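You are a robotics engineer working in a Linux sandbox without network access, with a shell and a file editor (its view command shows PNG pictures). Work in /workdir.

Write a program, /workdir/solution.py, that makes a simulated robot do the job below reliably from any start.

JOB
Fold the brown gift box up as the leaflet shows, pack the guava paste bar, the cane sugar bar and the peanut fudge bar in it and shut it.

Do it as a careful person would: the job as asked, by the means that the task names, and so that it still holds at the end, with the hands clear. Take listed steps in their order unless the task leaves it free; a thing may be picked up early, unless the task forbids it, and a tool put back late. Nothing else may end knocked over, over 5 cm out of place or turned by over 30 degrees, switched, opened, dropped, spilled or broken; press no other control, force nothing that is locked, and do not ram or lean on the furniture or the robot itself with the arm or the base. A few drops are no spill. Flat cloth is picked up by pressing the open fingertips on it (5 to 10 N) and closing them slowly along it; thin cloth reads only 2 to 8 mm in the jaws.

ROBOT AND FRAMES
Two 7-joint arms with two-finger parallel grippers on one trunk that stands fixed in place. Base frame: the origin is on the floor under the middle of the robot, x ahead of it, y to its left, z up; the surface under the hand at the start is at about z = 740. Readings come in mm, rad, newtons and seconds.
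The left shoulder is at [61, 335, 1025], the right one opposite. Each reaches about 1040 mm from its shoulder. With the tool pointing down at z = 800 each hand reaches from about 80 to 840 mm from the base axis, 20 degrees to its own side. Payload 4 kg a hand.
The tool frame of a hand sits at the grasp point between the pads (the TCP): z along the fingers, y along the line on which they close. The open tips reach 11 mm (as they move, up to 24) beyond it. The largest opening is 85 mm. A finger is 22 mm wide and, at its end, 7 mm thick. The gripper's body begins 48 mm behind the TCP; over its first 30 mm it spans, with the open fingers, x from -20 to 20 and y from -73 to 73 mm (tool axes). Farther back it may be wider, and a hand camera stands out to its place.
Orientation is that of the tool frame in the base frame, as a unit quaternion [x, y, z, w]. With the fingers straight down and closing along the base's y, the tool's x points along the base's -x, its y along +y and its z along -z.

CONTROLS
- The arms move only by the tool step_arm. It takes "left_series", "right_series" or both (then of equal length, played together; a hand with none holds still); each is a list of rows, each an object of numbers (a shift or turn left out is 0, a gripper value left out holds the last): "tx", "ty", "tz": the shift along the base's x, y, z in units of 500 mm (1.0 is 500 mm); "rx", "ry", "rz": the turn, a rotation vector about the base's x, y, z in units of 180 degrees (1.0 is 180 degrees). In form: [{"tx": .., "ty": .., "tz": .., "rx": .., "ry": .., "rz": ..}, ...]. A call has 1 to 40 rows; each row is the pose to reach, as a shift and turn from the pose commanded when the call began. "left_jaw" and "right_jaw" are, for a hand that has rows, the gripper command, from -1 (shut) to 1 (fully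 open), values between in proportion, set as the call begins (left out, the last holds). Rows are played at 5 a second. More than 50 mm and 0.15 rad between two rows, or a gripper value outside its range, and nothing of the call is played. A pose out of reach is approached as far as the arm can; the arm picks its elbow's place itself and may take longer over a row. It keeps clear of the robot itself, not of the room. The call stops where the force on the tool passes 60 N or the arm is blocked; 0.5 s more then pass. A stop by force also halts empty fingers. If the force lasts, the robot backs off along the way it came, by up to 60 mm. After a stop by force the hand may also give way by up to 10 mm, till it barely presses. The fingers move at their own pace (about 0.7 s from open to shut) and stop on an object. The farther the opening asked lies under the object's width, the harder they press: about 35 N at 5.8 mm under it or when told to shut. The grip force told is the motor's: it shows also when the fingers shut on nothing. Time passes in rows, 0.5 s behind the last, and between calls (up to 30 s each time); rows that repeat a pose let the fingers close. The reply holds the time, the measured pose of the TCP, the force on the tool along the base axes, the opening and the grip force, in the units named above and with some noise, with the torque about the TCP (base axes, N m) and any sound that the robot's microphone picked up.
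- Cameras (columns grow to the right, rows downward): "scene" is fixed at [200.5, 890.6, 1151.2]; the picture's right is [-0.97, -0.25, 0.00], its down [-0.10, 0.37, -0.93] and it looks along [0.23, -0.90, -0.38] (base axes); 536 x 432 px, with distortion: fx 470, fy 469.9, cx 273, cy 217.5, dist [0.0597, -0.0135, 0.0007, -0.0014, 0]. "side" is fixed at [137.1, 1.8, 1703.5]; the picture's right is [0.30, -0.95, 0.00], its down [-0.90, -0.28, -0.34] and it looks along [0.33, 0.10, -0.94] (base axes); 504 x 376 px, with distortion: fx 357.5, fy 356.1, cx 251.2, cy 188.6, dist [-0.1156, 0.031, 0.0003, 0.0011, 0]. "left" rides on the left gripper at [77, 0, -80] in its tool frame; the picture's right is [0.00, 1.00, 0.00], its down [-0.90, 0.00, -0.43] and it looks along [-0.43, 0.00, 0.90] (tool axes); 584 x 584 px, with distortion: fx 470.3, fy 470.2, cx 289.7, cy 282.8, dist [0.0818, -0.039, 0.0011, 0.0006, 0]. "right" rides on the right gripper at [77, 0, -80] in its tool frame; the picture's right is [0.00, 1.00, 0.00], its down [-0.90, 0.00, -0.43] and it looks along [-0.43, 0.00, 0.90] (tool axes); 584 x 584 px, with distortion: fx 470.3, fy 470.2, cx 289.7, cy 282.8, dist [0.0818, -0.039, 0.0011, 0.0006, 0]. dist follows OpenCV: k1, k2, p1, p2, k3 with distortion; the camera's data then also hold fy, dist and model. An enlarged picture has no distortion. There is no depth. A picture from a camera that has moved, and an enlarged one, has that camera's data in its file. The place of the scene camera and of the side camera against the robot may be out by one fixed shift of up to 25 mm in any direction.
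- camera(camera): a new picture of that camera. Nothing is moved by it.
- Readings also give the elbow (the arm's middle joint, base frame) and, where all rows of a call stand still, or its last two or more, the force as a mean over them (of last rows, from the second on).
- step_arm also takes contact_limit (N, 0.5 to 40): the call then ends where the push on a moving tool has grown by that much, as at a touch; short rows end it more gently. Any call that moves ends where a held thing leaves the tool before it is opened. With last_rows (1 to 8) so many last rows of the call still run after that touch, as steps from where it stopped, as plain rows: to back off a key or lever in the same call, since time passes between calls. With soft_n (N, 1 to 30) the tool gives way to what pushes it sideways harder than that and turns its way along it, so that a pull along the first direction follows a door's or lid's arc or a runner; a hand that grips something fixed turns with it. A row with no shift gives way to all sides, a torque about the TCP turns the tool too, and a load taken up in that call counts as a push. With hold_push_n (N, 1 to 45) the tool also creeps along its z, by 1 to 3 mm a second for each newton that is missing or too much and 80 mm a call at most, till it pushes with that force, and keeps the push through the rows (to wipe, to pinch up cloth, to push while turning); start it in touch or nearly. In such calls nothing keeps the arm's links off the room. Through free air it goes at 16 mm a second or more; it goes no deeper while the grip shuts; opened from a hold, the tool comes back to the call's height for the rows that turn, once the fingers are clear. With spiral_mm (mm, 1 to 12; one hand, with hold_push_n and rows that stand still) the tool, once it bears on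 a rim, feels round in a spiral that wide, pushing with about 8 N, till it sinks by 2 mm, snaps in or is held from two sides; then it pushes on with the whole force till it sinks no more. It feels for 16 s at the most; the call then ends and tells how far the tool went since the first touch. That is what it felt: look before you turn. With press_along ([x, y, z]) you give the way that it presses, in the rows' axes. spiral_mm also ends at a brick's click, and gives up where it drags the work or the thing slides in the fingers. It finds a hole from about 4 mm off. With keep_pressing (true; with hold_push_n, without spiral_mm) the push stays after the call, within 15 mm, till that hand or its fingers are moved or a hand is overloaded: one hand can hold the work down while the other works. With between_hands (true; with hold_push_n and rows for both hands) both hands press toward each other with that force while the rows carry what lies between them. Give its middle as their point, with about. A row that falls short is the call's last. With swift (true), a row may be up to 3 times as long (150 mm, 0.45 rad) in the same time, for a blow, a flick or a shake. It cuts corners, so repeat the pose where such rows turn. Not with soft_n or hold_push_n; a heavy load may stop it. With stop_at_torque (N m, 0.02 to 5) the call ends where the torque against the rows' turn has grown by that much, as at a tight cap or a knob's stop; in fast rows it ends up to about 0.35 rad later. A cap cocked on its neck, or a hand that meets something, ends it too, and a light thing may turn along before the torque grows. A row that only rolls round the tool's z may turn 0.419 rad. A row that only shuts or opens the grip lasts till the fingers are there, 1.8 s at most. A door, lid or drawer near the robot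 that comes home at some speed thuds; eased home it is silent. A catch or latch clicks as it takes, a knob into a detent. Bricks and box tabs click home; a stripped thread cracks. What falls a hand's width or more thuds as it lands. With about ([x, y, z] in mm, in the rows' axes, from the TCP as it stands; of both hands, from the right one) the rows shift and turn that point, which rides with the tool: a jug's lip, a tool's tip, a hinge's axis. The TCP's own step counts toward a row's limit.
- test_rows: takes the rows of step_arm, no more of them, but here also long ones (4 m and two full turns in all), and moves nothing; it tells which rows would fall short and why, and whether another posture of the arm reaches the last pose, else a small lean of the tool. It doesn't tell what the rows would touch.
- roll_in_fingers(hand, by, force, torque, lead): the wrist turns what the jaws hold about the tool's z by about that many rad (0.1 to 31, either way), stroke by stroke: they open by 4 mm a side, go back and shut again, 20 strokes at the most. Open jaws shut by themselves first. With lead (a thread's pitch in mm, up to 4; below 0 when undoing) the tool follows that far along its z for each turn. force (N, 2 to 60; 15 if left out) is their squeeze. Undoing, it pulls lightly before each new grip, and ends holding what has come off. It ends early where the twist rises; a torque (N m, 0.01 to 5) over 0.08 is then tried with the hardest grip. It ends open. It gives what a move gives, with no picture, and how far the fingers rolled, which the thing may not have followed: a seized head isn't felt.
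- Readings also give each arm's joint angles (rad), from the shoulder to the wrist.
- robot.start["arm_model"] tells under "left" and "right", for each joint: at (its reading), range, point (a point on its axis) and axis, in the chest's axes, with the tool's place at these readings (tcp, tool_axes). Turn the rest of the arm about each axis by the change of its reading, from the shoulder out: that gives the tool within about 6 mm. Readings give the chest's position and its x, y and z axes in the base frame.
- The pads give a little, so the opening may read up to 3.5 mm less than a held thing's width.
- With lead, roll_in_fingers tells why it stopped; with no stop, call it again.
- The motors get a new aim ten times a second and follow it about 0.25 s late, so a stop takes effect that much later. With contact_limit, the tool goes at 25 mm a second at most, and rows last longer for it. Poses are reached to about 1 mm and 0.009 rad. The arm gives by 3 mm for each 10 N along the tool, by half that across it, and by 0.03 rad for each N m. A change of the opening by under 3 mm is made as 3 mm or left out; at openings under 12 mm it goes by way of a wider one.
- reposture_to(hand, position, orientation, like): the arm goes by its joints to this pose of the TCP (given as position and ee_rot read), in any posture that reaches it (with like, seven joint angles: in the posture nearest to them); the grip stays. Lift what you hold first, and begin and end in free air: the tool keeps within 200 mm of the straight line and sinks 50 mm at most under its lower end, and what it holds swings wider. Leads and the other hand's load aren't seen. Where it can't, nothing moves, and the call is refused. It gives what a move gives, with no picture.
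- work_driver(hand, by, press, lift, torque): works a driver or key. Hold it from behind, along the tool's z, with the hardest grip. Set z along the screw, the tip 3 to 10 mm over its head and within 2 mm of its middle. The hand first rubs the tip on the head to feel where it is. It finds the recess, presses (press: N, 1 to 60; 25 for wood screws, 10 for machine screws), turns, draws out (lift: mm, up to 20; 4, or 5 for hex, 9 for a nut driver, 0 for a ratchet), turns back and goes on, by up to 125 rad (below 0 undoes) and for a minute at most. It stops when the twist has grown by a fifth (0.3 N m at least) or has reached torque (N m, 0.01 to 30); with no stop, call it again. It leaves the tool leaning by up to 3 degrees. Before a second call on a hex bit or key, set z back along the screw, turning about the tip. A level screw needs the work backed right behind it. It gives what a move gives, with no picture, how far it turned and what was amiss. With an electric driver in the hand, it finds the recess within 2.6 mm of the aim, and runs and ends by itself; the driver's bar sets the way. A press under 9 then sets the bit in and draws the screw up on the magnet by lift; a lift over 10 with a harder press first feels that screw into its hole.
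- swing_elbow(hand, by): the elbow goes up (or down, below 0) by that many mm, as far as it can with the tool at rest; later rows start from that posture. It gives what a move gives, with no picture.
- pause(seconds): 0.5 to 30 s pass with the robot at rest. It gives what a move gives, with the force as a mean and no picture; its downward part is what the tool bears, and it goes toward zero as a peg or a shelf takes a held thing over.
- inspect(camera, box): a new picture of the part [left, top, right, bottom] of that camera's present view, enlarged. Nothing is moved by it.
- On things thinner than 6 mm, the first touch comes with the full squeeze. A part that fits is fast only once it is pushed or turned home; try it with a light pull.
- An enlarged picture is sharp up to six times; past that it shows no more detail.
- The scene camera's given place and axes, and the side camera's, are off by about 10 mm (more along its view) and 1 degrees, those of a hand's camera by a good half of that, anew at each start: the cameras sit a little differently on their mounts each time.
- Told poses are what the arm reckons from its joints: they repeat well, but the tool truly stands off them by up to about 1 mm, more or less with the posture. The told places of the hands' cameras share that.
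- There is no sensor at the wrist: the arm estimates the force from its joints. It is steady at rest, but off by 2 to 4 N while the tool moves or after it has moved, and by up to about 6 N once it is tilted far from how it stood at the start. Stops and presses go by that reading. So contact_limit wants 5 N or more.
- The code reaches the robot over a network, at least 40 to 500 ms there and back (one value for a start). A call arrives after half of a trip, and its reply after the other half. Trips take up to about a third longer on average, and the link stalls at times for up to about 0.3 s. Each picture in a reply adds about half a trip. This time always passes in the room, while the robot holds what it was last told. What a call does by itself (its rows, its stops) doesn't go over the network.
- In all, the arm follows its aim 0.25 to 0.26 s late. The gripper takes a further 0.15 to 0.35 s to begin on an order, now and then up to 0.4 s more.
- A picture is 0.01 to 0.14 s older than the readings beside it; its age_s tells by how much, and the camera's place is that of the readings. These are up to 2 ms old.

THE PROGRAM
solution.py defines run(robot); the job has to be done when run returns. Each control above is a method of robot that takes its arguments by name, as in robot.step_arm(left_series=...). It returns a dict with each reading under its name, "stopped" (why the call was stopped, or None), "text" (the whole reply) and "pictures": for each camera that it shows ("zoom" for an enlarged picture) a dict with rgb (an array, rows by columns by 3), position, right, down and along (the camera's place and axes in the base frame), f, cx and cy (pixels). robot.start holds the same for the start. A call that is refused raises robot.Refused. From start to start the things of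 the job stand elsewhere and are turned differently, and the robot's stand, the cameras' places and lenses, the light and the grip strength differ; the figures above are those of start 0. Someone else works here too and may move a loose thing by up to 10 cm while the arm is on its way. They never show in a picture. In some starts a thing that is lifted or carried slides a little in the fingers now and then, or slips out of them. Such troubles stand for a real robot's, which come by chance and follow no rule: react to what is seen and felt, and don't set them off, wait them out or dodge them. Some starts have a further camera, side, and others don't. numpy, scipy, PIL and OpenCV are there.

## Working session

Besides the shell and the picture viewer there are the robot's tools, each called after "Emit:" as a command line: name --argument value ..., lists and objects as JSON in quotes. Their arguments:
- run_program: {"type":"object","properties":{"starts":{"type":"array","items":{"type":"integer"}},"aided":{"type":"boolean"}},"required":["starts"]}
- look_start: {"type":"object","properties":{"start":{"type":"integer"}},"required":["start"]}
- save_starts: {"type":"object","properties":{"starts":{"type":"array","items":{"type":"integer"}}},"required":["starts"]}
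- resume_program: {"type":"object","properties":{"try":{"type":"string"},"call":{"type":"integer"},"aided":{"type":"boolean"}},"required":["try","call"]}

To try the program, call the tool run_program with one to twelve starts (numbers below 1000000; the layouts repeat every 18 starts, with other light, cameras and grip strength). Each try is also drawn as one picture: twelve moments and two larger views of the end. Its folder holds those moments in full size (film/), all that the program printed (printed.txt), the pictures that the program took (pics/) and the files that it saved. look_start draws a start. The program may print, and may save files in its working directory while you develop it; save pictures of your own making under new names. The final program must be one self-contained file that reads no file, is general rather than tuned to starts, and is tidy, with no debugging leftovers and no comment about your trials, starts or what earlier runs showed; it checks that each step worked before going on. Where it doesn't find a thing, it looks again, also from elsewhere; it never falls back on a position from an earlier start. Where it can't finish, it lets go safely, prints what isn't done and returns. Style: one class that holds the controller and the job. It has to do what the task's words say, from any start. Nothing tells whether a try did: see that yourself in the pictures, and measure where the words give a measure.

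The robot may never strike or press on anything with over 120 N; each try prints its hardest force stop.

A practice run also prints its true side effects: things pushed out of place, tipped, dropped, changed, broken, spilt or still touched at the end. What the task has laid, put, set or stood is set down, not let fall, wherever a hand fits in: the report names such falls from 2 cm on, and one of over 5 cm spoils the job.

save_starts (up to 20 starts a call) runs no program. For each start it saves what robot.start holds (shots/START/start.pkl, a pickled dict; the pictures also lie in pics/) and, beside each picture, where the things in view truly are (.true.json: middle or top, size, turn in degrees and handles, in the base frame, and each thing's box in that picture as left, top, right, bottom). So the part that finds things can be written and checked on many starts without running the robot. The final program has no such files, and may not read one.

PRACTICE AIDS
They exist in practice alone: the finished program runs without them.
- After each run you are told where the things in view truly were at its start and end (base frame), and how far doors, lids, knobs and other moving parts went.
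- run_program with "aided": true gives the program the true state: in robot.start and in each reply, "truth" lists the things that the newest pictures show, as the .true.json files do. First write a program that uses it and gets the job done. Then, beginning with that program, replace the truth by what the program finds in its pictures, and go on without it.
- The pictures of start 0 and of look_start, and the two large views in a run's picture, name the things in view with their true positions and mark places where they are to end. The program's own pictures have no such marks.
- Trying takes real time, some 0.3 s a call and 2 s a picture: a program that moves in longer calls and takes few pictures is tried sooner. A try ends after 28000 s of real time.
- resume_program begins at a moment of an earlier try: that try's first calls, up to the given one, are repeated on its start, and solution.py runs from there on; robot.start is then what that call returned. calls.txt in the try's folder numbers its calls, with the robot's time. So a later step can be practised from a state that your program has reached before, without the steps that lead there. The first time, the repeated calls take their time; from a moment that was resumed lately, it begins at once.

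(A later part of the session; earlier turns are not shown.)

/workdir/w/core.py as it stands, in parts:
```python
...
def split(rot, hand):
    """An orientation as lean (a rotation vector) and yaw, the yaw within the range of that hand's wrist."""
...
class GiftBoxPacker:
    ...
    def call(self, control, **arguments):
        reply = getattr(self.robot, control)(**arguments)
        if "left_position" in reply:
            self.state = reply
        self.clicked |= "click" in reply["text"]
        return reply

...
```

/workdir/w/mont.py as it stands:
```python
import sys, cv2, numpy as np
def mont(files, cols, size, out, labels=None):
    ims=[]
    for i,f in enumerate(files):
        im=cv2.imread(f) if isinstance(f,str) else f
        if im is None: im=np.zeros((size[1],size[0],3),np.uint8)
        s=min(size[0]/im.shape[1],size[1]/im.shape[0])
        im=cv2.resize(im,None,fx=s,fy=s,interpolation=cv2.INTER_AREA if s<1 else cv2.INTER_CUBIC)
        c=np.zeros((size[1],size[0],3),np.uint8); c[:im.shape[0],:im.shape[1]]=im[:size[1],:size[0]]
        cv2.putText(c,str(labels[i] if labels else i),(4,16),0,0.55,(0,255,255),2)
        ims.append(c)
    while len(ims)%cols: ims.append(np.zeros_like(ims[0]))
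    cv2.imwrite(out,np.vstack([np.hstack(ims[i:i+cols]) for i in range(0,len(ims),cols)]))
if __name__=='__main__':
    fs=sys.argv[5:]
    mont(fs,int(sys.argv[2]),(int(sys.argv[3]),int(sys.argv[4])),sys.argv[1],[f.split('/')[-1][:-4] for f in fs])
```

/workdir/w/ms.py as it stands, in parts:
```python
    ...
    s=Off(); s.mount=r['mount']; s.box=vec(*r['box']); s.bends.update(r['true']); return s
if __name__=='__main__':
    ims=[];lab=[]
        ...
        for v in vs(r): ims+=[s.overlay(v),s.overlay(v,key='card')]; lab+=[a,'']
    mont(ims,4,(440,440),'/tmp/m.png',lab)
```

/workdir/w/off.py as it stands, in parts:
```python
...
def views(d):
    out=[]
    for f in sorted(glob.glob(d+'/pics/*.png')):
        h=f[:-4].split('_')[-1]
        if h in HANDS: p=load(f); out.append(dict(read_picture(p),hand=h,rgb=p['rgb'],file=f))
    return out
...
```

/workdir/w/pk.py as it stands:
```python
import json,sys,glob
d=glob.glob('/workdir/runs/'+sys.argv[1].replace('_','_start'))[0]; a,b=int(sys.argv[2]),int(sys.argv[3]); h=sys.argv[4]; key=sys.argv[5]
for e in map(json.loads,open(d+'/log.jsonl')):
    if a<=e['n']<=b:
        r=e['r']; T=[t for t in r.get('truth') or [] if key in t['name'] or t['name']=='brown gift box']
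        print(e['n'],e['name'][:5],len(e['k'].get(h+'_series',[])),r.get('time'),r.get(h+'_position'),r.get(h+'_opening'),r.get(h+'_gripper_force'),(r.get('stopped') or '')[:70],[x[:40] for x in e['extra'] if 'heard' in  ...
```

Emit:
run_program --starts '[928,929,931,932,933,935]' --aided true

```text
start 928: the program ran to its end; ended at 1298 s after 542 calls; force stops 0; side effects: sweets guava broken; guava paste bar was let fall 3 cm into its place; picture: runs/051_start928/film.png
truly, at the start (base frame, mm): brown gift box middle [503.0, 64.0, 741.0], turned -152.0 degrees; guava paste bar middle [584.0, 287.0, 748.0], turned -55.0 degrees; brown gift box inside top [505.0, 61.0, 742.0], turned -152.0 degrees; cane sugar bar middle [432.0, 429.0, 748.0], turned -72.0 degrees; peanut fudge bar middle [449.0, -418.0, 748.0], turned 145.0 degrees; brown gift box right back ear middle [444.0, -65.0, 741.0], turned to 0.0 degrees (shut 90.0, open 0.0); brown gift box right lid wing middle [492.0, -141.0, 741.0], turned to 0.0 degrees (shut 90.0, open 0.0); brown gift box left front ear middle [563.0, 193.0, 741.0], turned to -0.0 degrees (shut 90.0, open 0.0); brown gift box right outer wall middle [395.0, 7.0, 741.0], turned to -0.0 degrees (shut 90.0, open 0.0); brown gift box right wall top middle [364.0, -9.0, 741.0], turned to -0.0 degrees (shut 90.0, open 0.0); brown gift box back wall middle [545.0, -14.0, 741.0], turned to -0.0 degrees (shut 90.0, open 0.0); brown gift box lid middle [585.0, -90.0, 741.0], turned to -0.0 degrees (shut 90.0, open 0.0); brown gift box right inner wall middle [335.0, -25.0, 741.0], turned to -0.0 degrees (shut 90.0, open 0.0); brown gift box front wall middle [462.0, 142.0, 741.0], turned to 0.0 degrees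 (shut 90.0, open 0.0); brown gift box tuck flap middle [624.0, -164.0, 741.0], turned to -0.0 degrees (shut 90.0, open 0.0); brown gift box left wall top middle [642.0, 138.0, 741.0], turned to 0.0 degrees (shut 90.0, open 0.0)
truly, at the end (base frame, mm): brown gift box middle [450.0, 0.0, 741.0], turned -90.0 degrees; guava paste bar middle [459.0, 281.0, 748.0], turned -68.0 degrees; brown gift box inside top [454.0, 0.0, 742.0], turned -90.0 degrees; cane sugar bar middle [432.0, 429.0, 748.0], turned -72.0 degrees; peanut fudge bar middle [450.0, -440.0, 748.0], turned 145.0 degrees; brown gift box right lid wing middle [507.0, -107.0, 861.0], turned to 0.1 degrees (shut 90.0, open 0.0); brown gift box left lid wing middle [508.0, 106.0, 861.0], turned to 0.1 degrees (shut 90.0, open 0.0); brown gift box right wall top middle [450.0, -89.0, 805.0], turned to 88.9 degrees (shut 90.0, open 0.0); brown gift box left wall top middle [450.0, 88.0, 805.0], turned to 88.8 degrees (shut 90.0, open 0.0); brown gift box right outer wall middle [450.0, -91.0, 773.0], turned to 89.6 degrees (shut 90.0, open 0.0); brown gift box left outer wall middle [450.0, 91.0, 773.0], turned to 89.6 degrees (shut 90.0, open 0.0); brown gift box right front ear middle [419.0, -89.0, 771.0], turned to 89.5 degrees (shut 90.0, open 0.0); brown gift box left front ear middle [419.0, 88.0, 771.0], turned to 89.5 degrees (shut 90.0, open 0.0); brown gift box right inner wall middle [450.0, -86.0, 774.0], turned to 90.5 degrees (shut 90.0, open 0.0); brown gift box left inner wall middle [450.0, 86.0, 774.0], turned to 90.6 degrees (shut 90.0, open 0.0); brown gift box right back ear middle [481.0, -89.0, 772.0], turned to 89.5 degrees (shut 90.0, open 0.0)
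truly, parts that move: brown gift box right back ear turns from 90 (shut) to 0 (open) degrees: 0 at the start, -18.5 to 153.8 on the way, 89.5 at the end; brown gift box right lid wing turns from 90 (shut) to 0 (open) degrees: 0 at the start, 0 to 0.1 on the way, 0.1 at the end; brown gift box left front ear turns from 90 (shut) to 0 (open) degrees: -0 at the start, -9.4 to 152.1 on the way, 89.5 at the end; brown gift box right outer wall turns from 90 (shut) to 0 (open) degrees: -0 at the start, -0 to 90.4 on the way, 89.6 at the end; brown gift box right wall top turns from 90 (shut) to 0 (open) degrees: -0 at the start, -0.2 to 103.5 on the way, 88.9 at the end; brown gift box back wall turns from 90 (shut) to 0 (open) degrees: -0 at the start, -0 to 148.4 on the way, 89.3 at the end; brown gift box lid turns from 90 (shut) to 0 (open) degrees: -0 at the start, -0.2 to 3.3 on the way, -0.2 at the end; brown gift box right inner wall turns from 90 (shut) to 0 (open) degrees: -0 at the start, -0 to 105.9 on the way, 90.5 at the end
Trouble: the guava paste bar has been moved
step 1 call 46
Trouble: the guava paste bar has been moved
step 1 call 63
Trouble: the bar is not in the fingers
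step 11 call 397
Trouble: the bar is not in the fingers
step 11 call 437
Trouble: the guava paste bar is gone
step 11 call 472
Trouble: the guava paste bar is gone
step 11 call 507
Trouble: the guava paste bar is gone
step 11 call 542
Not done: pack the guava paste bar, pack the cane sugar bar, pack the peanut fudge bar, fold the right wing, fold the left wing, bend the tuck flap, shut the lid
END bw=89 fw=90 lbe=90 lfe=90 liw=91 low=90 lwt=89 lw=0 lid=-0 rbe=90 rfe=90 riw=90 row=90 rwt=89 rw=0 tuck=-3 guav[-281,8,8] cane[-429,-19,8] pean[440,1,8]

start 929: the program ran to its end; ended at 1835 s after 688 calls; force stops 0; side effects: none; picture: runs/051_start929/film.png
truly, at the start (base frame, mm): brown gift box middle [566.0, -19.0, 741.0], turned -15.0 degrees; guava paste bar middle [465.0, 335.0, 748.0], turned -4.0 degrees; brown gift box inside top [567.0, -15.0, 742.0], turned -15.0 degrees; cane sugar bar middle [705.0, 322.0, 748.0], turned 160.0 degrees; peanut fudge bar middle [466.0, -195.0, 748.0], turned -29.0 degrees; brown gift box front wall middle [543.0, -104.0, 741.0], turned to 0.0 degrees (shut 90.0, open 0.0); brown gift box left front ear middle [434.0, -73.0, 741.0], turned to -0.0 degrees (shut 90.0, open 0.0); brown gift box right front ear middle [652.0, -132.0, 741.0], turned to -0.0 degrees (shut 90.0, open 0.0); brown gift box left outer wall middle [447.0, 13.0, 741.0], turned to -0.0 degrees (shut 90.0, open 0.0); brown gift box right outer wall middle [684.0, -51.0, 741.0], turned to -0.0 degrees (shut 90.0, open 0.0); brown gift box left wall top middle [414.0, 22.0, 741.0], turned to 0.0 degrees (shut 90.0, open 0.0); brown gift box back wall middle [589.0, 66.0, 741.0], turned to -0.0 degrees (shut 90.0, open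 0.0); brown gift box right wall top middle [717.0, -60.0, 741.0], turned to 0.0 degrees (shut 90.0, open 0.0); brown gift box left inner wall middle [381.0, 31.0, 741.0], turned to 0.0 degrees (shut 90.0, open 0.0); brown gift box left back ear middle [479.0, 94.0, 741.0], turned to 0.0 degrees (shut 90.0, open 0.0); brown gift box right back ear middle [697.0, 35.0, 741.0], turned to 0.0 degrees (shut 90.0, open 0.0)
truly, at the end (base frame, mm): brown gift box middle [458.0, 0.0, 741.0], turned -90.0 degrees; guava paste bar middle [459.0, 442.0, 748.0], turned -3.0 degrees; brown gift box inside top [462.0, 0.0, 742.0], turned -90.0 degrees; cane sugar bar middle [705.0, 322.0, 748.0], turned 160.0 degrees; peanut fudge bar middle [641.0, -355.0, 748.0], turned -28.0 degrees; brown gift box left inner wall middle [457.0, 179.0, 790.0], turned to 0.7 degrees (shut 90.0, open 0.0); brown gift box left lid wing middle [523.0, 107.0, 860.0], turned to 0.1 degrees (shut 90.0, open 0.0); brown gift box right lid wing middle [524.0, -106.0, 861.0], turned to 0.1 degrees (shut 90.0, open 0.0); brown gift box right wall top middle [458.0, -141.0, 784.0], turned to 26.8 degrees (shut 90.0, open 0.0); brown gift box right inner wall middle [458.0, -118.0, 805.0], turned to 75.2 degrees (shut 90.0, open 0.0); brown gift box left wall top middle [457.0, 150.0, 773.0], turned to 0.8 degrees (shut 90.0, open 0.0); brown gift box right outer wall middle [458.0, -115.0, 761.0], turned to 39.0 degrees (shut 90.0, open 0.0); brown gift box left outer wall middle [457.0, 120.0, 756.0], turned to 28.6 degrees (shut 90.0, open 0.0); brown gift box left front ear middle [425.0, 90.0, 772.0], turned to 87.9 degrees (shut 90.0, open 0.0); brown gift box right front ear middle [425.0, -88.0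, 772.0], turned to 89.4 degrees (shut 90.0, open 0.0); brown gift box right back ear middle [492.0, -92.0, 773.0], turned to 80.9 degrees (shut 90.0, open 0.0)
truly, parts that move: brown gift box front wall turns from 90 (shut) to 0 (open) degrees: 0 at the start, 0 to 145.4 on the way, 87.4 at the end; brown gift box left front ear turns from 90 (shut) to 0 (open) degrees: -0 at the start, -9.4 to 149.6 on the way, 87.9 at the end; brown gift box right front ear turns from 90 (shut) to 0 (open) degrees: -0 at the start, -9.4 to 160.3 on the way, 89.4 at the end; brown gift box left outer wall turns from 90 (shut) to 0 (open) degrees: -0 at the start, -0 to 59.6 on the way, 28.6 at the end; brown gift box right outer wall turns from 90 (shut) to 0 (open) degrees: -0 at the start, -0 to 90.5 on the way, 39 at the end; brown gift box left wall top turns from 90 (shut) to 0 (open) degrees: 0 at the start, 0 to 1 on the way, 0.8 at the end; brown gift box back wall turns from 90 (shut) to 0 (open) degrees: -0 at the start, -0 to 149 on the way, 85.4 at the end; brown gift box right wall top turns from 90 (shut) to 0 (open) degrees: 0 at the start, -0.3 to 53.6 on the way, 26.8 at the end
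Trouble: the flat box was not found
step 0 call 44
Trouble: the flat box was not found
step 0 call 87
Trouble: the side wall has not locked
step 9 call 426
Trouble: the side wall has not locked
step 9 call 503
Trouble: the side wall has not locked
step 9 call 557
Trouble: the side wall has not locked
step 9 call 634
Trouble: the side wall has not locked
step 9 call 688
Not done: lock the right side, lock the left side, pack the guava paste bar, pack the cane sugar bar, pack the peanut fudge bar, fold the right wing, fold the left wing, bend the tuck flap, shut the lid
END bw=85 fw=87 lbe=91 lfe=88 liw=1 low=29 lwt=1 lw=0 lid=-0 rbe=81 rfe=89 riw=75 row=39 rwt=27 rw=0 tuck=-3 guav[-442,5,8] cane[-321,250,8] pean[356,182,8]

start 931: the program ran to its end; ended at 2096 s after 723 calls; force stops 0; side effects: sweets guava broken; picture: runs/051_start931/film.png
truly, at the start (base frame, mm): brown gift box middle [445.0, 6.0, 741.0], turned -111.0 degrees; guava paste bar middle [436.0, 288.0, 748.0], turned 158.0 degrees; brown gift box inside top [449.0, 5.0, 742.0], turned -111.0 degrees; cane sugar bar middle [540.0, 221.0, 750.0], turned -97.0 degrees; peanut fudge bar middle [543.0, -322.0, 748.0], turned -89.0 degrees; brown gift box left inner wall middle [514.0, 184.0, 741.0], turned to -0.0 degrees (shut 90.0, open 0.0); brown gift box left wall top middle [502.0, 153.0, 741.0], turned to -0.0 degrees (shut 90.0, open 0.0); brown gift box right back ear middle [485.0, -131.0, 741.0], turned to 0.0 degrees (shut 90.0, open 0.0); brown gift box right lid wing middle [571.0, -157.0, 741.0], turned to 0.0 degrees (shut 90.0, open 0.0); brown gift box left outer wall middle [489.0, 121.0, 741.0], turned to 0.0 degrees (shut 90.0, open 0.0); brown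 gift box left front ear middle [405.0, 143.0, 741.0], turned to -0.0 degrees (shut 90.0, open 0.0); brown gift box back wall middle [527.0, -26.0, 741.0], turned to 0.0 degrees (shut 90.0, open 0.0); brown gift box lid middle [608.0, -57.0, 741.0], turned to -0.0 degrees (shut 90.0, open 0.0); brown gift box right outer wall middle [401.0, -109.0, 741.0], turned to -0.0 degrees (shut 90.0, open 0.0); brown gift box left back ear middle [567.0, 81.0, 741.0], turned to 0.0 degrees (shut 90.0, open 0.0); brown gift box right wall top middle [388.0, -141.0, 741.0], turned to 0.0 degrees (shut 90.0, open 0.0)
truly, at the end (base frame, mm): brown gift box middle [431.0, -150.0, 741.0], turned 1.0 degrees; guava paste bar middle [479.0, -145.0, 750.0], turned 90.0 degrees; brown gift box inside top [431.0, -146.0, 742.0], turned 1.0 degrees; cane sugar bar middle [380.0, -147.0, 750.0], turned -89.0 degrees; peanut fudge bar middle [430.0, -145.0, 750.0], turned -89.0 degrees; brown gift box front wall middle [431.0, -206.0, 773.0], turned to 89.6 degrees (shut 90.0, open 0.0); brown gift box tuck flap middle [431.0, -204.0, 772.0], turned to 88.2 degrees (shut 90.0, open 0.0); brown gift box lid middle [431.0, -150.0, 803.0], turned to 91.4 degrees (shut 90.0, open 0.0); brown gift box left wall top middle [342.0, -151.0, 805.0], turned to 88.4 degrees (shut 90.0, open 0.0); brown gift box right wall top middle [520.0, -149.0, 805.0], turned to 88.5 degrees (shut 90.0, open 0.0); brown gift box left front ear middle [343.0, -182.0, 772.0], turned to 89.8 degrees (shut 90.0, open 0.0); brown gift box right front ear middle [520.0, -180.0, 772.0], turned to 89.5 degrees (shut 90.0, open 0.0); brown gift box left lid wing middle [351.0, -151.0, 779.0], turned to 95.9 degrees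 (shut 90.0, open 0.0); brown gift box right lid wing middle [511.0, -149.0, 779.0], turned to 95.1 degrees (shut 90.0, open 0.0); brown gift box left inner wall middle [345.0, -151.0, 774.0], turned to 91.0 degrees (shut 90.0, open 0.0); brown gift box left outer wall middle [340.0, -151.0, 773.0], turned to 89.6 degrees (shut 90.0, open 0.0)
truly, parts that move: brown gift box left inner wall turns from 90 (shut) to 0 (open) degrees: -0 at the start, -0 to 105.9 on the way, 91 at the end; brown gift box left wall top turns from 90 (shut) to 0 (open) degrees: -0 at the start, -0 to 103.3 on the way, 88.4 at the end; brown gift box right back ear turns from 90 (shut) to 0 (open) degrees: 0 at the start, -17.6 to 151.8 on the way, 89.5 at the end; brown gift box right lid wing turns from 90 (shut) to 0 (open) degrees: 0 at the start, 0 to 159.4 on the way, 95.1 at the end; brown gift box left outer wall turns from 90 (shut) to 0 (open) degrees: 0 at the start, 0 to 90.4 on the way, 89.6 at the end; brown gift box left front ear turns from 90 (shut) to 0 (open) degrees: -0 at the start, -12.8 to 154.7 on the way, 89.8 at the end; brown gift box back wall turns from 90 (shut) to 0 (open) degrees: 0 at the start, 0 to 148.1 on the way, 90.7 at the end; brown gift box lid turns from 90 (shut) to 0 (open) degrees: -0 at the start, -3.3 to 91.4 on the way, 91.4 at the end
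Trouble: the bar is not in the fingers
step 11 call 395
Trouble: the guava paste bar is gone
step 11 call 430
Trouble: the bar is not in the fingers
step 13 call 533
[684] REFUSED reposture_to it found no way there; nothing moved
The box is folded, packed and shut.
END bw=91 fw=90 lbe=90 lfe=90 liw=91 low=90 lwt=88 lw=96 lid=91 rbe=90 rfe=90 riw=91 row=90 rwt=88 rw=95 tuck=88 guav[49,5,10] cane[-50,4,10] pean[0,6,10]

start 932: the program ran to its end; ended at 466 s after 201 calls; force stops 0; side effects: sweets guava broken; picture: runs/051_start932/film.png
truly, at the start (base frame, mm): brown gift box middle [444.0, 67.0, 741.0], turned -75.0 degrees; guava paste bar middle [660.0, 213.0, 750.0], turned 120.0 degrees; brown gift box inside top [448.0, 68.0, 742.0], turned -75.0 degrees; cane sugar bar middle [354.0, 247.0, 750.0], turned 78.0 degrees; peanut fudge bar middle [545.0, -277.0, 748.0], turned 76.0 degrees; brown gift box right inner wall middle [492.0, -118.0, 741.0], turned to -0.0 degrees (shut 90.0, open 0.0); brown gift box right wall top middle [484.0, -85.0, 741.0], turned to -0.0 degrees (shut 90.0, open 0.0); brown gift box right outer wall middle [475.0, -52.0, 741.0], turned to -0.0 degrees (shut 90.0, open 0.0); brown gift box right back ear middle [556.0, -21.0, 741.0], turned to -0.0 degrees (shut 90.0, open 0.0); brown gift box right front ear middle [389.0, -64.0, 741.0], turned to -0.0 degrees (shut 90.0, open 0.0); brown gift box left back ear middle [499.0, 198.0, 741.0], turned to 0.0 degrees (shut 90.0, open 0.0); brown gift box left inner wall middle [396.0, 252.0, 741.0], turned to 0.0 degrees (shut 90.0, open 0.0); brown gift box left lid wing middle [587.0, 214.0, 741.0], turned to 0.0 degrees (shut 90.0, open 0.0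); brown gift box left wall top middle [405.0, 219.0, 741.0], turned to 0.0 degrees (shut 90.0, open 0.0); brown gift box left outer wall middle [413.0, 186.0, 741.0], turned to -0.0 degrees (shut 90.0, open 0.0); brown gift box right lid wing middle [641.0, 8.0, 741.0], turned to -0.0 degrees (shut 90.0, open 0.0)
truly, at the end (base frame, mm): brown gift box middle [443.0, 67.0, 741.0], turned -76.0 degrees; guava paste bar middle [657.0, 213.0, 750.0], turned 120.0 degrees; brown gift box inside top [447.0, 68.0, 742.0], turned -76.0 degrees; cane sugar bar middle [354.0, 247.0, 750.0], turned 77.0 degrees; peanut fudge bar middle [545.0, -277.0, 748.0], turned 76.0 degrees; brown gift box left inner wall middle [396.0, 252.0, 741.0], turned to 0.0 degrees (shut 90.0, open 0.0); brown gift box left wall top middle [404.0, 219.0, 741.0], turned to -0.0 degrees (shut 90.0, open 0.0); brown gift box left back ear middle [499.0, 198.0, 741.0], turned to 0.0 degrees (shut 90.0, open 0.0); brown gift box left outer wall middle [413.0, 186.0, 741.0], turned to -0.0 degrees (shut 90.0, open 0.0); brown gift box left lid wing middle [587.0, 214.0, 741.0], turned to 0.0 degrees (shut 90.0, open 0.0); brown gift box left front ear middle [331.0, 155.0, 741.0], turned to 0.0 degrees (shut 90.0, open 0.0); brown gift box right inner wall middle [491.0, -118.0, 741.0], turned to -0.0 degrees (shut 90.0, open 0.0)
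truly, parts that move: brown gift box right inner wall turns from 90 (shut) to 0 (open) degrees: -0 at the start, -0 to -0 on the way, -0 at the end; brown gift box right wall top turns from 90 (shut) to 0 (open) degrees: -0 at the start, -0 to -0 on the way, 0 at the end; brown gift box right outer wall turns from 90 (shut) to 0 (open) degrees: -0 at the start, -0 to -0 on the way, 0 at the end; brown gift box right back ear turns from 90 (shut) to 0 (open) degrees: -0 at the start, -0 to -0 on the way, -0 at the end; brown gift box right front ear turns from 90 (shut) to 0 (open) degrees: -0 at the start, -0 to -0 on the way, -0 at the end; brown gift box left back ear turns from 90 (shut) to 0 (open) degrees: 0 at the start, 0 to 0 on the way, 0 at the end; brown gift box left inner wall turns from 90 (shut) to 0 (open) degrees: 0 at the start, 0 to 0 on the way, 0 at the end; brown gift box left lid wing turns from 90 (shut) to 0 (open) degrees: 0 at the start, 0 to 0 on the way, 0 at the end
Trouble: the guava paste bar is not between the fingers
step 1 call 58
Trouble: the guava paste bar is not between the fingers
step 1 call 93
Trouble: the guava paste bar is not to be seen
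step 1 call 127
Trouble: the guava paste bar is gone
step 1 call 164
Trouble: the guava paste bar is gone
step 1 call 201
Not done: raise the front wall, lift the tuck flap, lift the lid, raise the back wall, fold the right ears, fold the left ears, raise the right side, raise the left side, lock the right side, lock the left side, pack the guava paste bar, pack the cane sugar bar, pack the peanut fudge bar, fold the right wing, fold the left wing, bend the tuck flap, shut the lid
END bw=-0 fw=0 lbe=0 lfe=0 liw=0 low=-0 lwt=-0 lw=0 lid=0 rbe=-0 rfe=-0 riw=-0 row=0 rwt=0 rw=0 tuck=0 guav[-89,243,10] cane[-197,-42,10] pean[358,13,8]

start 933: the program ran to its end; ended at 1764 s after 681 calls; force stops 0; side effects: none; picture: runs/051_start933/film.png
truly, at the start (base frame, mm): brown gift box middle [448.0, -100.0, 741.0], turned -122.0 degrees; guava paste bar middle [426.0, 282.0, 748.0], turned -124.0 degrees; brown gift box inside top [451.0, -102.0, 742.0], turned -122.0 degrees; cane sugar bar middle [639.0, 244.0, 748.0], turned -117.0 degrees; peanut fudge bar middle [582.0, -289.0, 750.0], turned 75.0 degrees; brown gift box left inner wall middle [550.0, 62.0, 741.0], turned to -0.0 degrees (shut 90.0, open 0.0); brown gift box right back ear middle [460.0, -241.0, 741.0], turned to 0.0 degrees (shut 90.0, open 0.0); brown gift box right lid wing middle [539.0, -284.0, 741.0], turned to 0.0 degrees (shut 90.0, open 0.0); brown gift box left wall top middle [532.0, 33.0, 741.0], turned to -0.0 degrees (shut 90.0, open 0.0); brown gift box left front ear middle [435.0, 42.0, 741.0], turned to -0.0 degrees (shut 90.0, open 0.0); brown gift box back wall middle [522.0, -147.0, 741.0], turned to -0.0 degrees (shut 90.0, open 0.0); brown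 gift box right outer wall middle [382.0, -203.0, 741.0], turned to 0.0 degrees (shut 90.0, open 0.0); brown gift box lid middle [595.0, -193.0, 741.0], turned to -0.0 degrees (shut 90.0, open 0.0); brown gift box right wall top middle [363.0, -232.0, 741.0], turned to -0.0 degrees (shut 90.0, open 0.0); brown gift box left outer wall middle [513.0, 4.0, 741.0], turned to -0.0 degrees (shut 90.0, open 0.0); brown gift box right inner wall middle [345.0, -261.0, 741.0], turned to -0.0 degrees (shut 90.0, open 0.0)
truly, at the end (base frame, mm): brown gift box middle [431.0, -151.0, 741.0], turned 1.0 degrees; guava paste bar middle [481.0, -150.0, 750.0], turned -90.0 degrees; brown gift box inside top [431.0, -147.0, 742.0], turned 1.0 degrees; peanut fudge bar middle [430.0, -149.0, 750.0], turned -90.0 degrees; brown gift box front wall middle [432.0, -207.0, 773.0], turned to 89.4 degrees (shut 90.0, open 0.0); brown gift box tuck flap middle [432.0, -205.0, 772.0], turned to 88.4 degrees (shut 90.0, open 0.0); brown gift box lid middle [431.0, -150.0, 803.0], turned to 91.2 degrees (shut 90.0, open 0.0); brown gift box left wall top middle [342.0, -151.0, 805.0], turned to 88.3 degrees (shut 90.0, open 0.0); brown gift box right wall top middle [520.0, -150.0, 805.0], turned to 88.4 degrees (shut 90.0, open 0.0); brown gift box left front ear middle [343.0, -183.0, 772.0], turned to 89.6 degrees (shut 90.0, open 0.0); brown gift box right front ear middle [520.0, -181.0, 772.0], turned to 89.5 degrees (shut 90.0, open 0.0); brown gift box left lid wing middle [351.0, -151.0, 779.0], turned to 94.9 degrees (shut 90.0, open 0.0); brown gift box right lid wing middle [511.0, -150.0, 779.0], turned to 95.3 degrees (shut 90.0, open 0.0); brown gift box left inner wall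 middle [345.0, -151.0, 774.0], turned to 91.1 degrees (shut 90.0, open 0.0); brown gift box left outer wall middle [340.0, -151.0, 773.0], turned to 89.6 degrees (shut 90.0, open 0.0); brown gift box right inner wall middle [517.0, -150.0, 774.0], turned to 91.0 degrees (shut 90.0, open 0.0)
truly, parts that move: brown gift box left inner wall turns from 90 (shut) to 0 (open) degrees: -0 at the start, -0 to 106.4 on the way, 91.1 at the end; brown gift box right back ear turns from 90 (shut) to 0 (open) degrees: 0 at the start, -18.2 to 154.3 on the way, 89.5 at the end; brown gift box right lid wing turns from 90 (shut) to 0 (open) degrees: 0 at the start, -0.1 to 160.3 on the way, 95.3 at the end; brown gift box left wall top turns from 90 (shut) to 0 (open) degrees: -0 at the start, -0 to 103.7 on the way, 88.3 at the end; brown gift box left front ear turns from 90 (shut) to 0 (open) degrees: -0 at the start, -10.3 to 152.9 on the way, 89.6 at the end; brown gift box back wall turns from 90 (shut) to 0 (open) degrees: -0 at the start, -0 to 148.4 on the way, 90.9 at the end; brown gift box right outer wall turns from 90 (shut) to 0 (open) degrees: 0 at the start, 0 to 90.4 on the way, 89.6 at the end; brown gift box lid turns from 90 (shut) to 0 (open) degrees: -0 at the start, -4 to 91.2 on the way, 91.2 at the end
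Trouble: the guava paste bar has been moved
step 1 call 47
Trouble: the guava paste bar has been moved
step 1 call 64
Trouble: the bar is not in the fingers
step 12 call 450
The box is folded, packed and shut.
END bw=91 fw=89 lbe=90 lfe=90 liw=91 low=90 lwt=88 lw=95 lid=91 rbe=90 rfe=90 riw=91 row=90 rwt=88 rw=95 tuck=88 guav[50,0,10] cane[-52,1,10] pean[-1,1,10]

start 935: the program ran to its end; ended at 2120 s after 730 calls; force stops 0; side effects: none; picture: runs/051_start935/film.png
truly, at the start (base frame, mm): brown gift box middle [440.0, 18.0, 741.0], turned -51.0 degrees; guava paste bar middle [400.0, 344.0, 748.0], turned -30.0 degrees; brown gift box inside top [443.0, 20.0, 742.0], turned -51.0 degrees; cane sugar bar middle [512.0, 245.0, 750.0], turned -22.0 degrees; peanut fudge bar middle [387.0, -296.0, 748.0], turned 152.0 degrees; brown gift box right wall top middle [539.0, -105.0, 741.0], turned to -0.0 degrees (shut 90.0, open 0.0); brown gift box right inner wall middle [560.0, -131.0, 741.0], turned to -0.0 degrees (shut 90.0, open 0.0); brown gift box right outer wall middle [517.0, -78.0, 741.0], turned to -0.0 degrees (shut 90.0, open 0.0); brown gift box right front ear middle [444.0, -125.0, 741.0], turned to -0.0 degrees (shut 90.0, open 0.0); brown gift box right back ear middle [578.0, -16.0, 741.0], turned to 0.0 degrees (shut 90.0, open 0.0); brown gift box left lid wing middle [509.0, 211.0, 741.0], turned to -0.0 degrees (shut 90.0, open 0.0); brown gift box left back ear middle [436.0, 160.0, 741.0], turned to 0.0 degrees (shut 90.0, open 0.0); brown gift box front wall middle [372.0, -38.0, 741.0], turned to 0.0 degrees (shut 90.0, open 0.0); brown gift box lid middle [576.0, 128.0, 741.0], turned to -0.0 degrees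 (shut 90.0, open 0.0); brown gift box back wall middle [508.0, 73.0, 741.0], turned to -0.0 degrees (shut 90.0, open 0.0); brown gift box right lid wing middle [644.0, 46.0, 741.0], turned to 0.0 degrees (shut 90.0, open 0.0)
truly, at the end (base frame, mm): brown gift box middle [430.0, -149.0, 741.0], turned 1.0 degrees; guava paste bar middle [480.0, -145.0, 750.0], turned -90.0 degrees; brown gift box inside top [430.0, -145.0, 742.0], turned 1.0 degrees; cane sugar bar middle [380.0, -144.0, 750.0], turned -89.0 degrees; peanut fudge bar middle [430.0, -147.0, 750.0], turned 91.0 degrees; brown gift box front wall middle [431.0, -205.0, 773.0], turned to 89.6 degrees (shut 90.0, open 0.0); brown gift box tuck flap middle [431.0, -203.0, 772.0], turned to 88.3 degrees (shut 90.0, open 0.0); brown gift box lid middle [430.0, -149.0, 803.0], turned to 91.3 degrees (shut 90.0, open 0.0); brown gift box left wall top middle [342.0, -150.0, 805.0], turned to 88.6 degrees (shut 90.0, open 0.0); brown gift box right wall top middle [519.0, -148.0, 805.0], turned to 88.6 degrees (shut 90.0, open 0.0); brown gift box left front ear middle [342.0, -181.0, 772.0], turned to 89.6 degrees (shut 90.0, open 0.0); brown gift box right front ear middle [519.0, -180.0, 772.0], turned to 89.5 degrees (shut 90.0, open 0.0); brown gift box left lid wing middle [350.0, -150.0, 779.0], turned to 95.2 degrees (shut 90.0, open 0.0); brown gift box right lid wing middle [511.0, -148.0, 779.0], turned to 94.9 degrees (shut 90.0, open 0.0); brown gift box left inner wall middle [345.0, -150.0, 774.0], turned to 90.7 degrees (shut 90.0, open 0.0); brown gift box right inner wall middle [516.0, -148.0, 774.0], turned to 90.7 degrees (shut 90.0, open 0.0)
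truly, parts that move: brown gift box right wall top turns from 90 (shut) to 0 (open) degrees: -0 at the start, -0.3 to 103.7 on the way, 88.6 at the end; brown gift box right inner wall turns from 90 (shut) to 0 (open) degrees: -0 at the start, -0 to 105.5 on the way, 90.7 at the end; brown gift box right outer wall turns from 90 (shut) to 0 (open) degrees: -0 at the start, -0 to 90.4 on the way, 89.6 at the end; brown gift box right front ear turns from 90 (shut) to 0 (open) degrees: -0 at the start, -10.5 to 154.8 on the way, 89.5 at the end; brown gift box right back ear turns from 90 (shut) to 0 (open) degrees: 0 at the start, -16.8 to 153.7 on the way, 89.5 at the end; brown gift box left lid wing turns from 90 (shut) to 0 (open) degrees: -0 at the start, -0 to 159.6 on the way, 95.2 at the end; brown gift box left back ear turns from 90 (shut) to 0 (open) degrees: 0 at the start, -16.8 to 152.3 on the way, 89.5 at the end; brown gift box front wall turns from 90 (shut) to 0 (open) degrees: 0 at the start, 0 to 146 on the way, 89.6 at the end
Trouble: the bar is not in the fingers
step 1 call 64
Trouble: the bar is not in the fingers
step 12 call 434
Trouble: the bar is not in the fingers
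step 12 call 474
Trouble: the bar is not in the fingers
step 12 call 514
Trouble: the cane sugar bar has been moved
step 12 call 549
The box is folded, packed and shut.
END bw=91 fw=90 lbe=90 lfe=90 liw=91 low=90 lwt=89 lw=95 lid=91 rbe=90 rfe=90 riw=91 row=90 rwt=89 rw=95 tuck=88 guav[50,3,10] cane[-50,5,10] pean[0,2,10]
```

```bash
cd /workdir; for r in 928 932 931; do echo "#### $r"; grep -E "^==|\] (bar|grip|carried|down|FAILED)|err [+-][0-9.]+ [+-][0-9.]+ [+-][0-9.]+$" runs/051_start$r/marks.txt | grep -v "^     at" | grep -vE "^== ([02-9]|10|1[4-7]) " | sed -E 's/ box[+-][^ ]*//; s/ paste bar| sugar bar| fudge bar//' | cut -c1-130 | tail -n +7 | head -62; done
```

```text
#### 928
== 1 raise_front_wall  call 37 t108
[39] bar guava [640.5,271.7,127.1] 0.63 
     err +0.5 -0.3 +0.1
[46] FAILED 
== 1 raise_front_wall  call 46 t129
[56] bar guava [655.7,267.3,127.3] 0.76 
     err +0.7 -1.7 +0.3
[63] FAILED 
== 1 raise_front_wall  call 63 t160
[73] bar guava [655.7,267.2,126.9] 0.75 
     err +0.7 -1.8 -0.1
[76] grip 7.3 3.6 [-229,-111,4] f[-1,1,3] o34 
[77] bar 3.9 [-229,-112,31] f[0,1,1] o34 held[-9,1,20] t0 
[78] carried [-258,-201,30] f[2,0,0] o34 held[-9,0,19] t0 
[79] down [-258,-201,4] f[2,-1,4] o35 held[-9,0,20] t0 
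[85] bar peanut [448.5,-418.3,145.5] 0.52 
     err -0.5 -0.3 +0.5
[88] grip 2.6 5.5 [276,398,4] f[-3,0,2] o39 
[89] bar 5.1 [276,398,31] f[-1,-3,-2] o39 held[-7,1,19] t0 
[90] carried [285,418,31] f[0,0,-3] o39 held[-7,0,19] t0 
[91] down [285,418,3] f[-2,-1,0] o39 held[-7,0,18] t0 
== 11 pack guava call 383 t979
[385] bar guava [640.1,360.5,127.1] 0.65 
     err +1.1 -1.5 +0.1
[388] grip 7.3 4.0 [-364,186,4] f[1,0,3] o34 
[389] bar 3.3 [-364,186,30] f[-2,0,0] o34 held[-9,0,19] t0 
[397] FAILED  STOP stopped in row 10 (left hand): the held thing left the tool;
== 11 pack guava call 397 t1007
[423] bar guava [487.9,305.3,125.7] 0.99 
     err -0.1 +0.3 -0.3
[425] bar guava [488.7,303.4,125.7] 0.74 
     err +0.7 -1.6 -0.3
[428] grip 7.3 4.3 [-307,35,3] f[0,0,3] o35 
[429] bar 4.2 [-308,34,30] f[0,0,0] o34 held[-8,0,19] t0 
[437] FAILED  STOP stopped in row 7 (left hand): the held thing left the tool; 
== 11 pack guava call 437 t1086
[463] bar guava [463.0,282.9,112.4] 0.60 
     err +4.0 +1.9 +0.4
[465] bar guava [460.7,279.4,116.4] 0.22 
[472] FAILED 
== 11 pack guava call 472 t1156
[498] bar guava [462.7,282.5,112.1] 0.58 
     err +3.7 +1.5 +0.1
[500] bar guava [460.2,279.5,116.6] 0.23 
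[507] FAILED 
== 11 pack guava call 507 t1227
[533] bar guava [462.8,283.0,112.4] 0.55 
     err +3.8 +2.0 +0.4
[535] bar guava [460.4,280.4,116.2] 0.21 
[542] FAILED 
#### 932
== 1 raise_front_wall  call 38 t120
[40] bar guava [662.0,211.5,120.0] 0.82 
     err +2.0 -1.5 -0.0
[44] grip 7.3 0.4 [-91,246,3] f[1,0,1] o33  STOP stopped in row 5 (left hand): the held thing left the tool; 
[47] grip 9.1 0.9 [-91,246,4] f[1,0,1] o31  STOP stopped in row 5 (left hand): the held thing left the tool; 
[50] grip 10.9 0.2 [-91,245,3] f[1,0,2] o30  STOP stopped in row 6 (left hand): the held thing left the tool; 
[58] FAILED 
== 1 raise_front_wall  call 58 t158
[76] bar guava [666.6,215.7,119.6] 0.56 
     err +5.6 +1.7 -0.4
[78] bar guava [658.3,209.5,119.5] 0.54 
     err -2.7 -4.5 -0.5
[81] grip 7.3 0.1 [-90,242,3] f[-1,1,1] o33 
[83] grip 9.1 0.0 [-90,242,3] f[-1,1,1] o31 
[85] grip 10.9 0.5 [-90,242,3] f[-1,1,0] o30 
[93] FAILED 
== 1 raise_front_wall  call 93 t231
[111] bar guava [657.9,212.0,111.7] 0.30 
[121] bar guava [651.0,210.8,121.9] 0.43 
[127] FAILED 
== 1 raise_front_wall  call 127 t302
[145] bar guava [658.2,211.7,111.3] 0.34 
[155] bar guava [653.9,205.3,122.4] 0.47 
     err -3.1 -7.7 +2.4
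[157] bar guava [659.1,211.1,127.0] 0.13 
[164] FAILED 
== 1 raise_front_wall  call 164 t384
[182] bar guava [658.2,212.2,111.7] 0.32 
[192] bar guava [654.0,204.9,122.5] 0.47 
     err -3.0 -8.1 +2.5
[194] bar guava [659.2,211.0,127.2] 0.14 
[201] FAILED 
#### 931
== 1 raise_front_wall  call 39 t131
[41] bar guava [437.3,285.8,158.6] 0.61 
     err +1.3 -2.2 +0.6
[44] grip 7.3 4.3 [-259,-114,4] f[1,0,1] o34 
[45] bar 4.3 [-259,-114,31] f[1,0,-3] o34 held[-7,0,20] t0 
[46] carried [-401,-176,31] f[0,1,-2] o34 held[-7,0,19] t0 
[47] down [-400,-176,4] f[2,2,0] o34 held[-6,0,20] t0 
[53] bar cane [539.3,221.7,82.9] 0.85 
     err -0.7 +0.7 -0.1
[56] grip 2.6 19.7 [-240,9,4] f[1,1,-1] o40 
[57] bar 19.0 [-240,8,31] f[-1,1,-2] o40 held[-6,0,18] t2 
[58] carried [-377,21,30] f[1,2,-2] o40 held[-6,0,18] t2 
[59] down [-377,21,3] f[2,-1,2] o40 held[-5,0,17] t1 
[65] bar peanut [543.7,-322.5,90.9] 0.72 
     err +0.7 -0.5 -0.1
[68] grip 2.6 4.0 [274,211,2] f[0,-1,1] o39 
[69] bar 4.2 [275,211,30] f[1,-1,-2] o39 held[-6,0,18] t0 
[70] carried [273,265,29] f[0,-2,1] o39 held[-6,0,17] t0 
[71] down [273,266,2] f[0,-1,2] o39 held[-6,0,17] t0 
== 11 pack guava call 378 t1127
[380] bar guava [429.9,438.7,158.5] 0.50 
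     err +0.9 -1.3 -0.5
[384] grip 7.3 0.8 [-441,-6,3] f[1,0,-1] o33  STOP stopped in row 6 (left hand): the held thing left the tool; 
[386] grip 9.1 3.5 [-441,-6,3] f[1,0,0] o30 
[387] bar 2.7 [-441,-7,31] f[1,2,-4] o30 held[-7,0,19] t0 
[395] FAILED  STOP stopped in row 15 (left hand): the held thing left the tool;
== 11 pack guava call 395 t1167
[421] bar guava [433.2,306.5,122.2] 0.57 
     err +3.2 +0.5 +0.2
[423] bar guava [485.0,270.0,114.7] 0.10 
[430] FAILED 
== 11 pack guava call 430 t1250
[456] bar guava [494.1,264.0,121.0] 0.54 
     err +3.1 +1.0 +0.0
[458] bar guava [494.2,262.1,120.8] 0.47 
     err +3.2 -0.9 -0.2
[461] grip 7.3 1.6 [-268,60,4] f[-1,1,-2] o32 
[463] grip 9.1 1.9 [-268,60,4] f[-1,1,-2] o31 
[465] grip 10.9 5.6 [-267,61,4] f[0,1,-1] o28 
[466] bar 5.1 [-268,61,31] f[1,0,-4] o28 held[-8,0,20] t0 
[469] carried [47,7,20] f[1,1,-4] o28 held[-8,1,20] t16 
[470] down [48,8,8] f[2,0,-3] o28 held[-8,0,19] t12 
== 12 pack cane call 481 t1379
[483] bar cane [598.6,342.4,82.7] 0.83 
     err -0.4 -1.6 -0.3
[486] grip 2.6 17.7 [-347,168,3] f[0,0,-3] o40 
[487] bar 17.3 [-348,167,30] f[0,1,-4] o40 held[-8,0,19] t0 
[490] carried [-47,7,19] f[1,0,-4] o40 held[-8,0,18] t16 
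[491] down [-47,7,10] f[0,0,-2] o40 held[-7,-1,19] t15 
== 13 pack peanut call 502 t1438
[519] bar peanut [595.2,-340.4,90.9] 0.75 
     err +0.2 -0.4 -0.1
[522] grip 2.6 4.4 [347,166,3] f[0,-1,1] o39 
[523] bar 3.8 [346,165,30] f[1,-1,-2] o39 held[-6,0,18] t0 
[533] FAILED  STOP stopped in row 1 (right hand): the held thing left the tool;
== 13 pack peanut call 533 t1527
[559] bar peanut [420.0,-235.0,20.0] 0.00 
[569] bar peanut [432.6,-272.1,-0.8] 0.62 
     err +1.6 -2.1 +0.2
[586] bar peanut [433.5,-270.1,-0.8] 0.51 
     err +2.5 -0.1 +0.2
[589] grip 2.6 4.0 [270,-1,3] f[1,-1,0] o39 
```

```bash
cd /workdir/w; python3 pk.py 051_932 39 52 left guava | cut -c1-220; python3 pk.py 051_931 381 389 left guava | cut -c1-220;  python3 pk.py 051_928 386 392 left guava | cut -c1-220; python3 pk.py 051_928 426 432 left guava | cut -c1-220; cat > pic.py <<'E'
"""pic.py RUN_start:call[:x0,y0,x1,y1] ... -> /tmp/m.png (camera pictures by call number)"""
from off import *
def file_of(d,n):
    d=glob.glob('/workdir/runs/'+d.replace('_','_start')+'*')[0]
    cams=[e['n'] for e in map(json.loads,open(d+'/log.jsonl')) if e['name']=='camera']
    fs=[f for f in sorted(glob.glob(d+'/pics/*.png')) if not f.split('/')[-1].startswith('000')]
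    return dict(zip(cams,fs))[min(cams,key=lambda c:abs(c-n))]
if __name__=='__main__':
    ims=[]
    for a in sys.argv[1:]:
        p=a.split(':'); im=cv2.imread(file_of(p[0],int(p[1])))
        if len(p)>2: x0,y0,x1,y1=map(int,p[2].split(',')); im=im[y0:y1,x0:x1]
        ims.append(im)
    mont(ims,min(4,len(ims)),(400,400),'/tmp/m.png',sys.argv[1:])
E
python3 pic.py 051_932:40 051_932:78 051_932:157 051_931:380 051_931:423 051_931:458 051_928:425 051_928:465
```

```text
39 step_ 22 127.3 [665.0, 206.0, 802.8] 85.3 0.1  [] ('brow', 444, 67, 741, -75, 0) ('guav', 660, 213, 750, 120, 2)
40 camer 0 None None None None  [] ('brow', 444, 67, 741, -75, 0) ('guav', 660, 213, 750, 120, 2)
41 step_ 2 129.1 [665.4, 205.7, 790.9] 60.3 0.1  [] ('brow', 444, 67, 741, -75, 0) ('guav', 660, 213, 750, 120, 2)
42 step_ 5 130.8 [665.2, 206.3, 767.2] 60.3 0.1  [] ('brow', 444, 67, 741, -75, 0) ('guav', 660, 213, 750, 120, 2)
43 step_ 6 133.0 [665.3, 206.4, 767.1] 32.8 0.1 stopped in row 5 (left hand): the held thing left the tool; the comman [] ('brow', 444, 67, 741, -75, 0) ('guav', 661, 214, 750, 120, 2)
44 step_ 2 134.0 [665.5, 206.2, 767.3] 33.3 0.4  [] ('brow', 444, 67, 741, -75, 0) ('guav', 661, 214, 750, 120, 2)
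45 step_ 1 135.4 [665.5, 206.2, 767.4] 60.1 0.1  [] ('brow', 444, 67, 741, -75, 0) ('guav', 661, 214, 750, 120, 2)
46 step_ 6 137.5 [665.5, 206.3, 767.7] 31.2 0.1 stopped in row 5 (left hand): the held thing left the tool; the comman [] ('brow', 444, 67, 741, -75, 0) ('guav', 661, 214, 750, 120, 2)
47 step_ 2 138.6 [665.6, 206.3, 767.7] 31.2 0.9  [] ('brow', 444, 67, 741, -75, 0) ('guav', 661, 214, 750, 120, 2)
48 step_ 1 140.0 [665.8, 206.2, 767.8] 60.3 0.1  [] ('brow', 444, 67, 741, -75, 0) ('guav', 661, 214, 750, 120, 2)
49 step_ 6 142.2 [665.4, 205.8, 766.7] 29.6 0.0 stopped in row 6 (left hand): the held thing left the tool; the comman [] ('brow', 444, 67, 741, -75, 0) ('guav', 661, 214, 750, 120, 2)
50 step_ 1 143.1 [664.7, 206.6, 767.2] 29.6 0.2  [] ('brow', 444, 67, 741, -75, 0) ('guav', 661, 214, 750, 120, 2)
51 step_ 1 144.3 [664.7, 206.6, 767.2] 60.3 0.0  [] ('brow', 444, 67, 741, -75, 0) ('guav', 661, 214, 750, 120, 2)
52 step_ 1 145.5 [664.8, 206.6, 767.2] 80.3 0.1  [] ('brow', 444, 67, 741, -75, 0) ('guav', 661, 214, 750, 120, 2)
381 step_ 2 1134.7 [435.8, 436.0, 790.6] 60.1 0.0  [] ('brow', 430, 1, 741, -90, 0) ('guav', 429, 440, 748, 159, 0)
382 step_ 5 1136.6 [435.7, 436.2, 767.1] 60.1 0.0  [] ('brow', 430, 1, 741, -90, 0) ('guav', 429, 440, 748, 159, 0)
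383 step_ 6 1139.1 [435.9, 436.3, 766.8] 33.1 0.4 stopped in row 6 (left hand): the held thing left the tool; the comman [] ('brow', 430, 1, 741, -90, 0) ('guav', 428, 439, 748, 158, 0)
384 step_ 1 1140.1 [435.9, 436.3, 766.8] 33.1 0.8  [] ('brow', 430, 1, 741, -90, 0) ('guav', 428, 439, 748, 158, 0)
385 step_ 1 1141.6 [435.5, 436.2, 767.0] 60.1 0.0  [] ('brow', 430, 1, 741, -90, 0) ('guav', 428, 439, 748, 158, 0)
386 step_ 6 1144.5 [435.5, 436.2, 767.1] 30.0 3.5  [] ('brow', 430, 1, 741, -90, 0) ('guav', 428, 439, 748, 158, 0)
387 step_ 1 1145.5 [434.9, 436.3, 794.8] 30.0 2.7  [] ('brow', 430, 1, 741, -90, 0) ('guav', 428, 439, 776, 158, 0)
388 step_ 26 1149.3 [432.3, 294.6, 794.5] 28.9 0.1 stopped in row 15 (left hand): the held thing left the tool; the comma [] ('brow', 430, 1, 741, -90, 0) ('guav', 430, 306, 748, 122, 0)
389 step_ 1 1151.0 [432.2, 294.2, 794.4] 48.8 0.0  [] ('brow', 430, 1, 741, -90, 0) ('guav', 430, 306, 748, 122, 0)
386 step_ 2 985.1 [644.6, 354.6, 790.3] 60.4 0.0  [] ('brow', 450, 0, 741, -90, 0) ('guav', 639, 362, 748, -53, 0)
387 step_ 5 986.7 [644.0, 355.1, 766.7] 60.4 0.1  [] ('brow', 450, 0, 741, -90, 0) ('guav', 639, 362, 748, -53, 0)
388 step_ 6 989.0 [644.2, 355.2, 767.5] 34.4 4.0  [] ('brow', 450, 0, 741, -90, 0) ('guav', 639, 362, 748, -53, 0)
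389 step_ 1 989.9 [644.1, 354.8, 793.7] 34.4 3.3  [] ('brow', 450, 0, 741, -90, 0) ('guav', 639, 362, 775, -53, 0)
390 step_ 22 992.5 [482.4, 291.1, 794.5] 33.2 0.1 stopped in row 10 (left hand): the held thing left the tool; the comma [] ('brow', 450, 0, 741, -90, 0) ('guav', 488, 305, 748, -54, 0)
391 step_ 1 993.8 [482.0, 290.8, 794.3] 53.2 0.0  [] ('brow', 450, 0, 741, -90, 0) ('guav', 488, 305, 748, -54, 0)
392 step_ 2 994.8 [482.0, 291.2, 855.4] 53.2 0.0  [] ('brow', 450, 0, 741, -90, 0) ('guav', 488, 305, 748, -54, 0)
426 step_ 2 1065.1 [492.2, 298.9, 790.2] 60.4 0.1  [] ('brow', 450, 0, 741, -90, 0) ('guav', 488, 305, 748, -54, 0)
427 step_ 5 1066.8 [492.2, 298.3, 766.8] 60.4 0.0  [] ('brow', 450, 0, 741, -90, 0) ('guav', 488, 305, 748, -54, 0)
428 step_ 6 1069.2 [492.2, 298.2, 767.5] 34.8 4.3  [] ('brow', 450, 0, 741, -90, 0) ('guav', 488, 305, 748, -54, 0)
429 step_ 1 1069.9 [491.8, 298.9, 794.4] 34.4 4.2  [] ('brow', 450, 0, 741, -90, 0) ('guav', 487, 305, 775, -54, 0)
430 step_ 19 1071.7 [459.1, 273.0, 794.6] 32.4 0.0 stopped in row 7 (left hand): the held thing left the tool; the comman [] ('brow', 450, 0, 741, -90, 0) ('guav', 459, 281, 748, -68, 0)
431 step_ 1 1072.9 [459.2, 273.0, 794.6] 52.4 0.1  [] ('brow', 450, 0, 741, -90, 0) ('guav', 459, 281, 748, -68, 0)
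432 step_ 2 1073.8 [459.0, 273.2, 855.2] 52.4 0.0  [] ('brow', 450, 0, 741, -90, 0) ('guav', 459, 281, 748, -68, 0)
```

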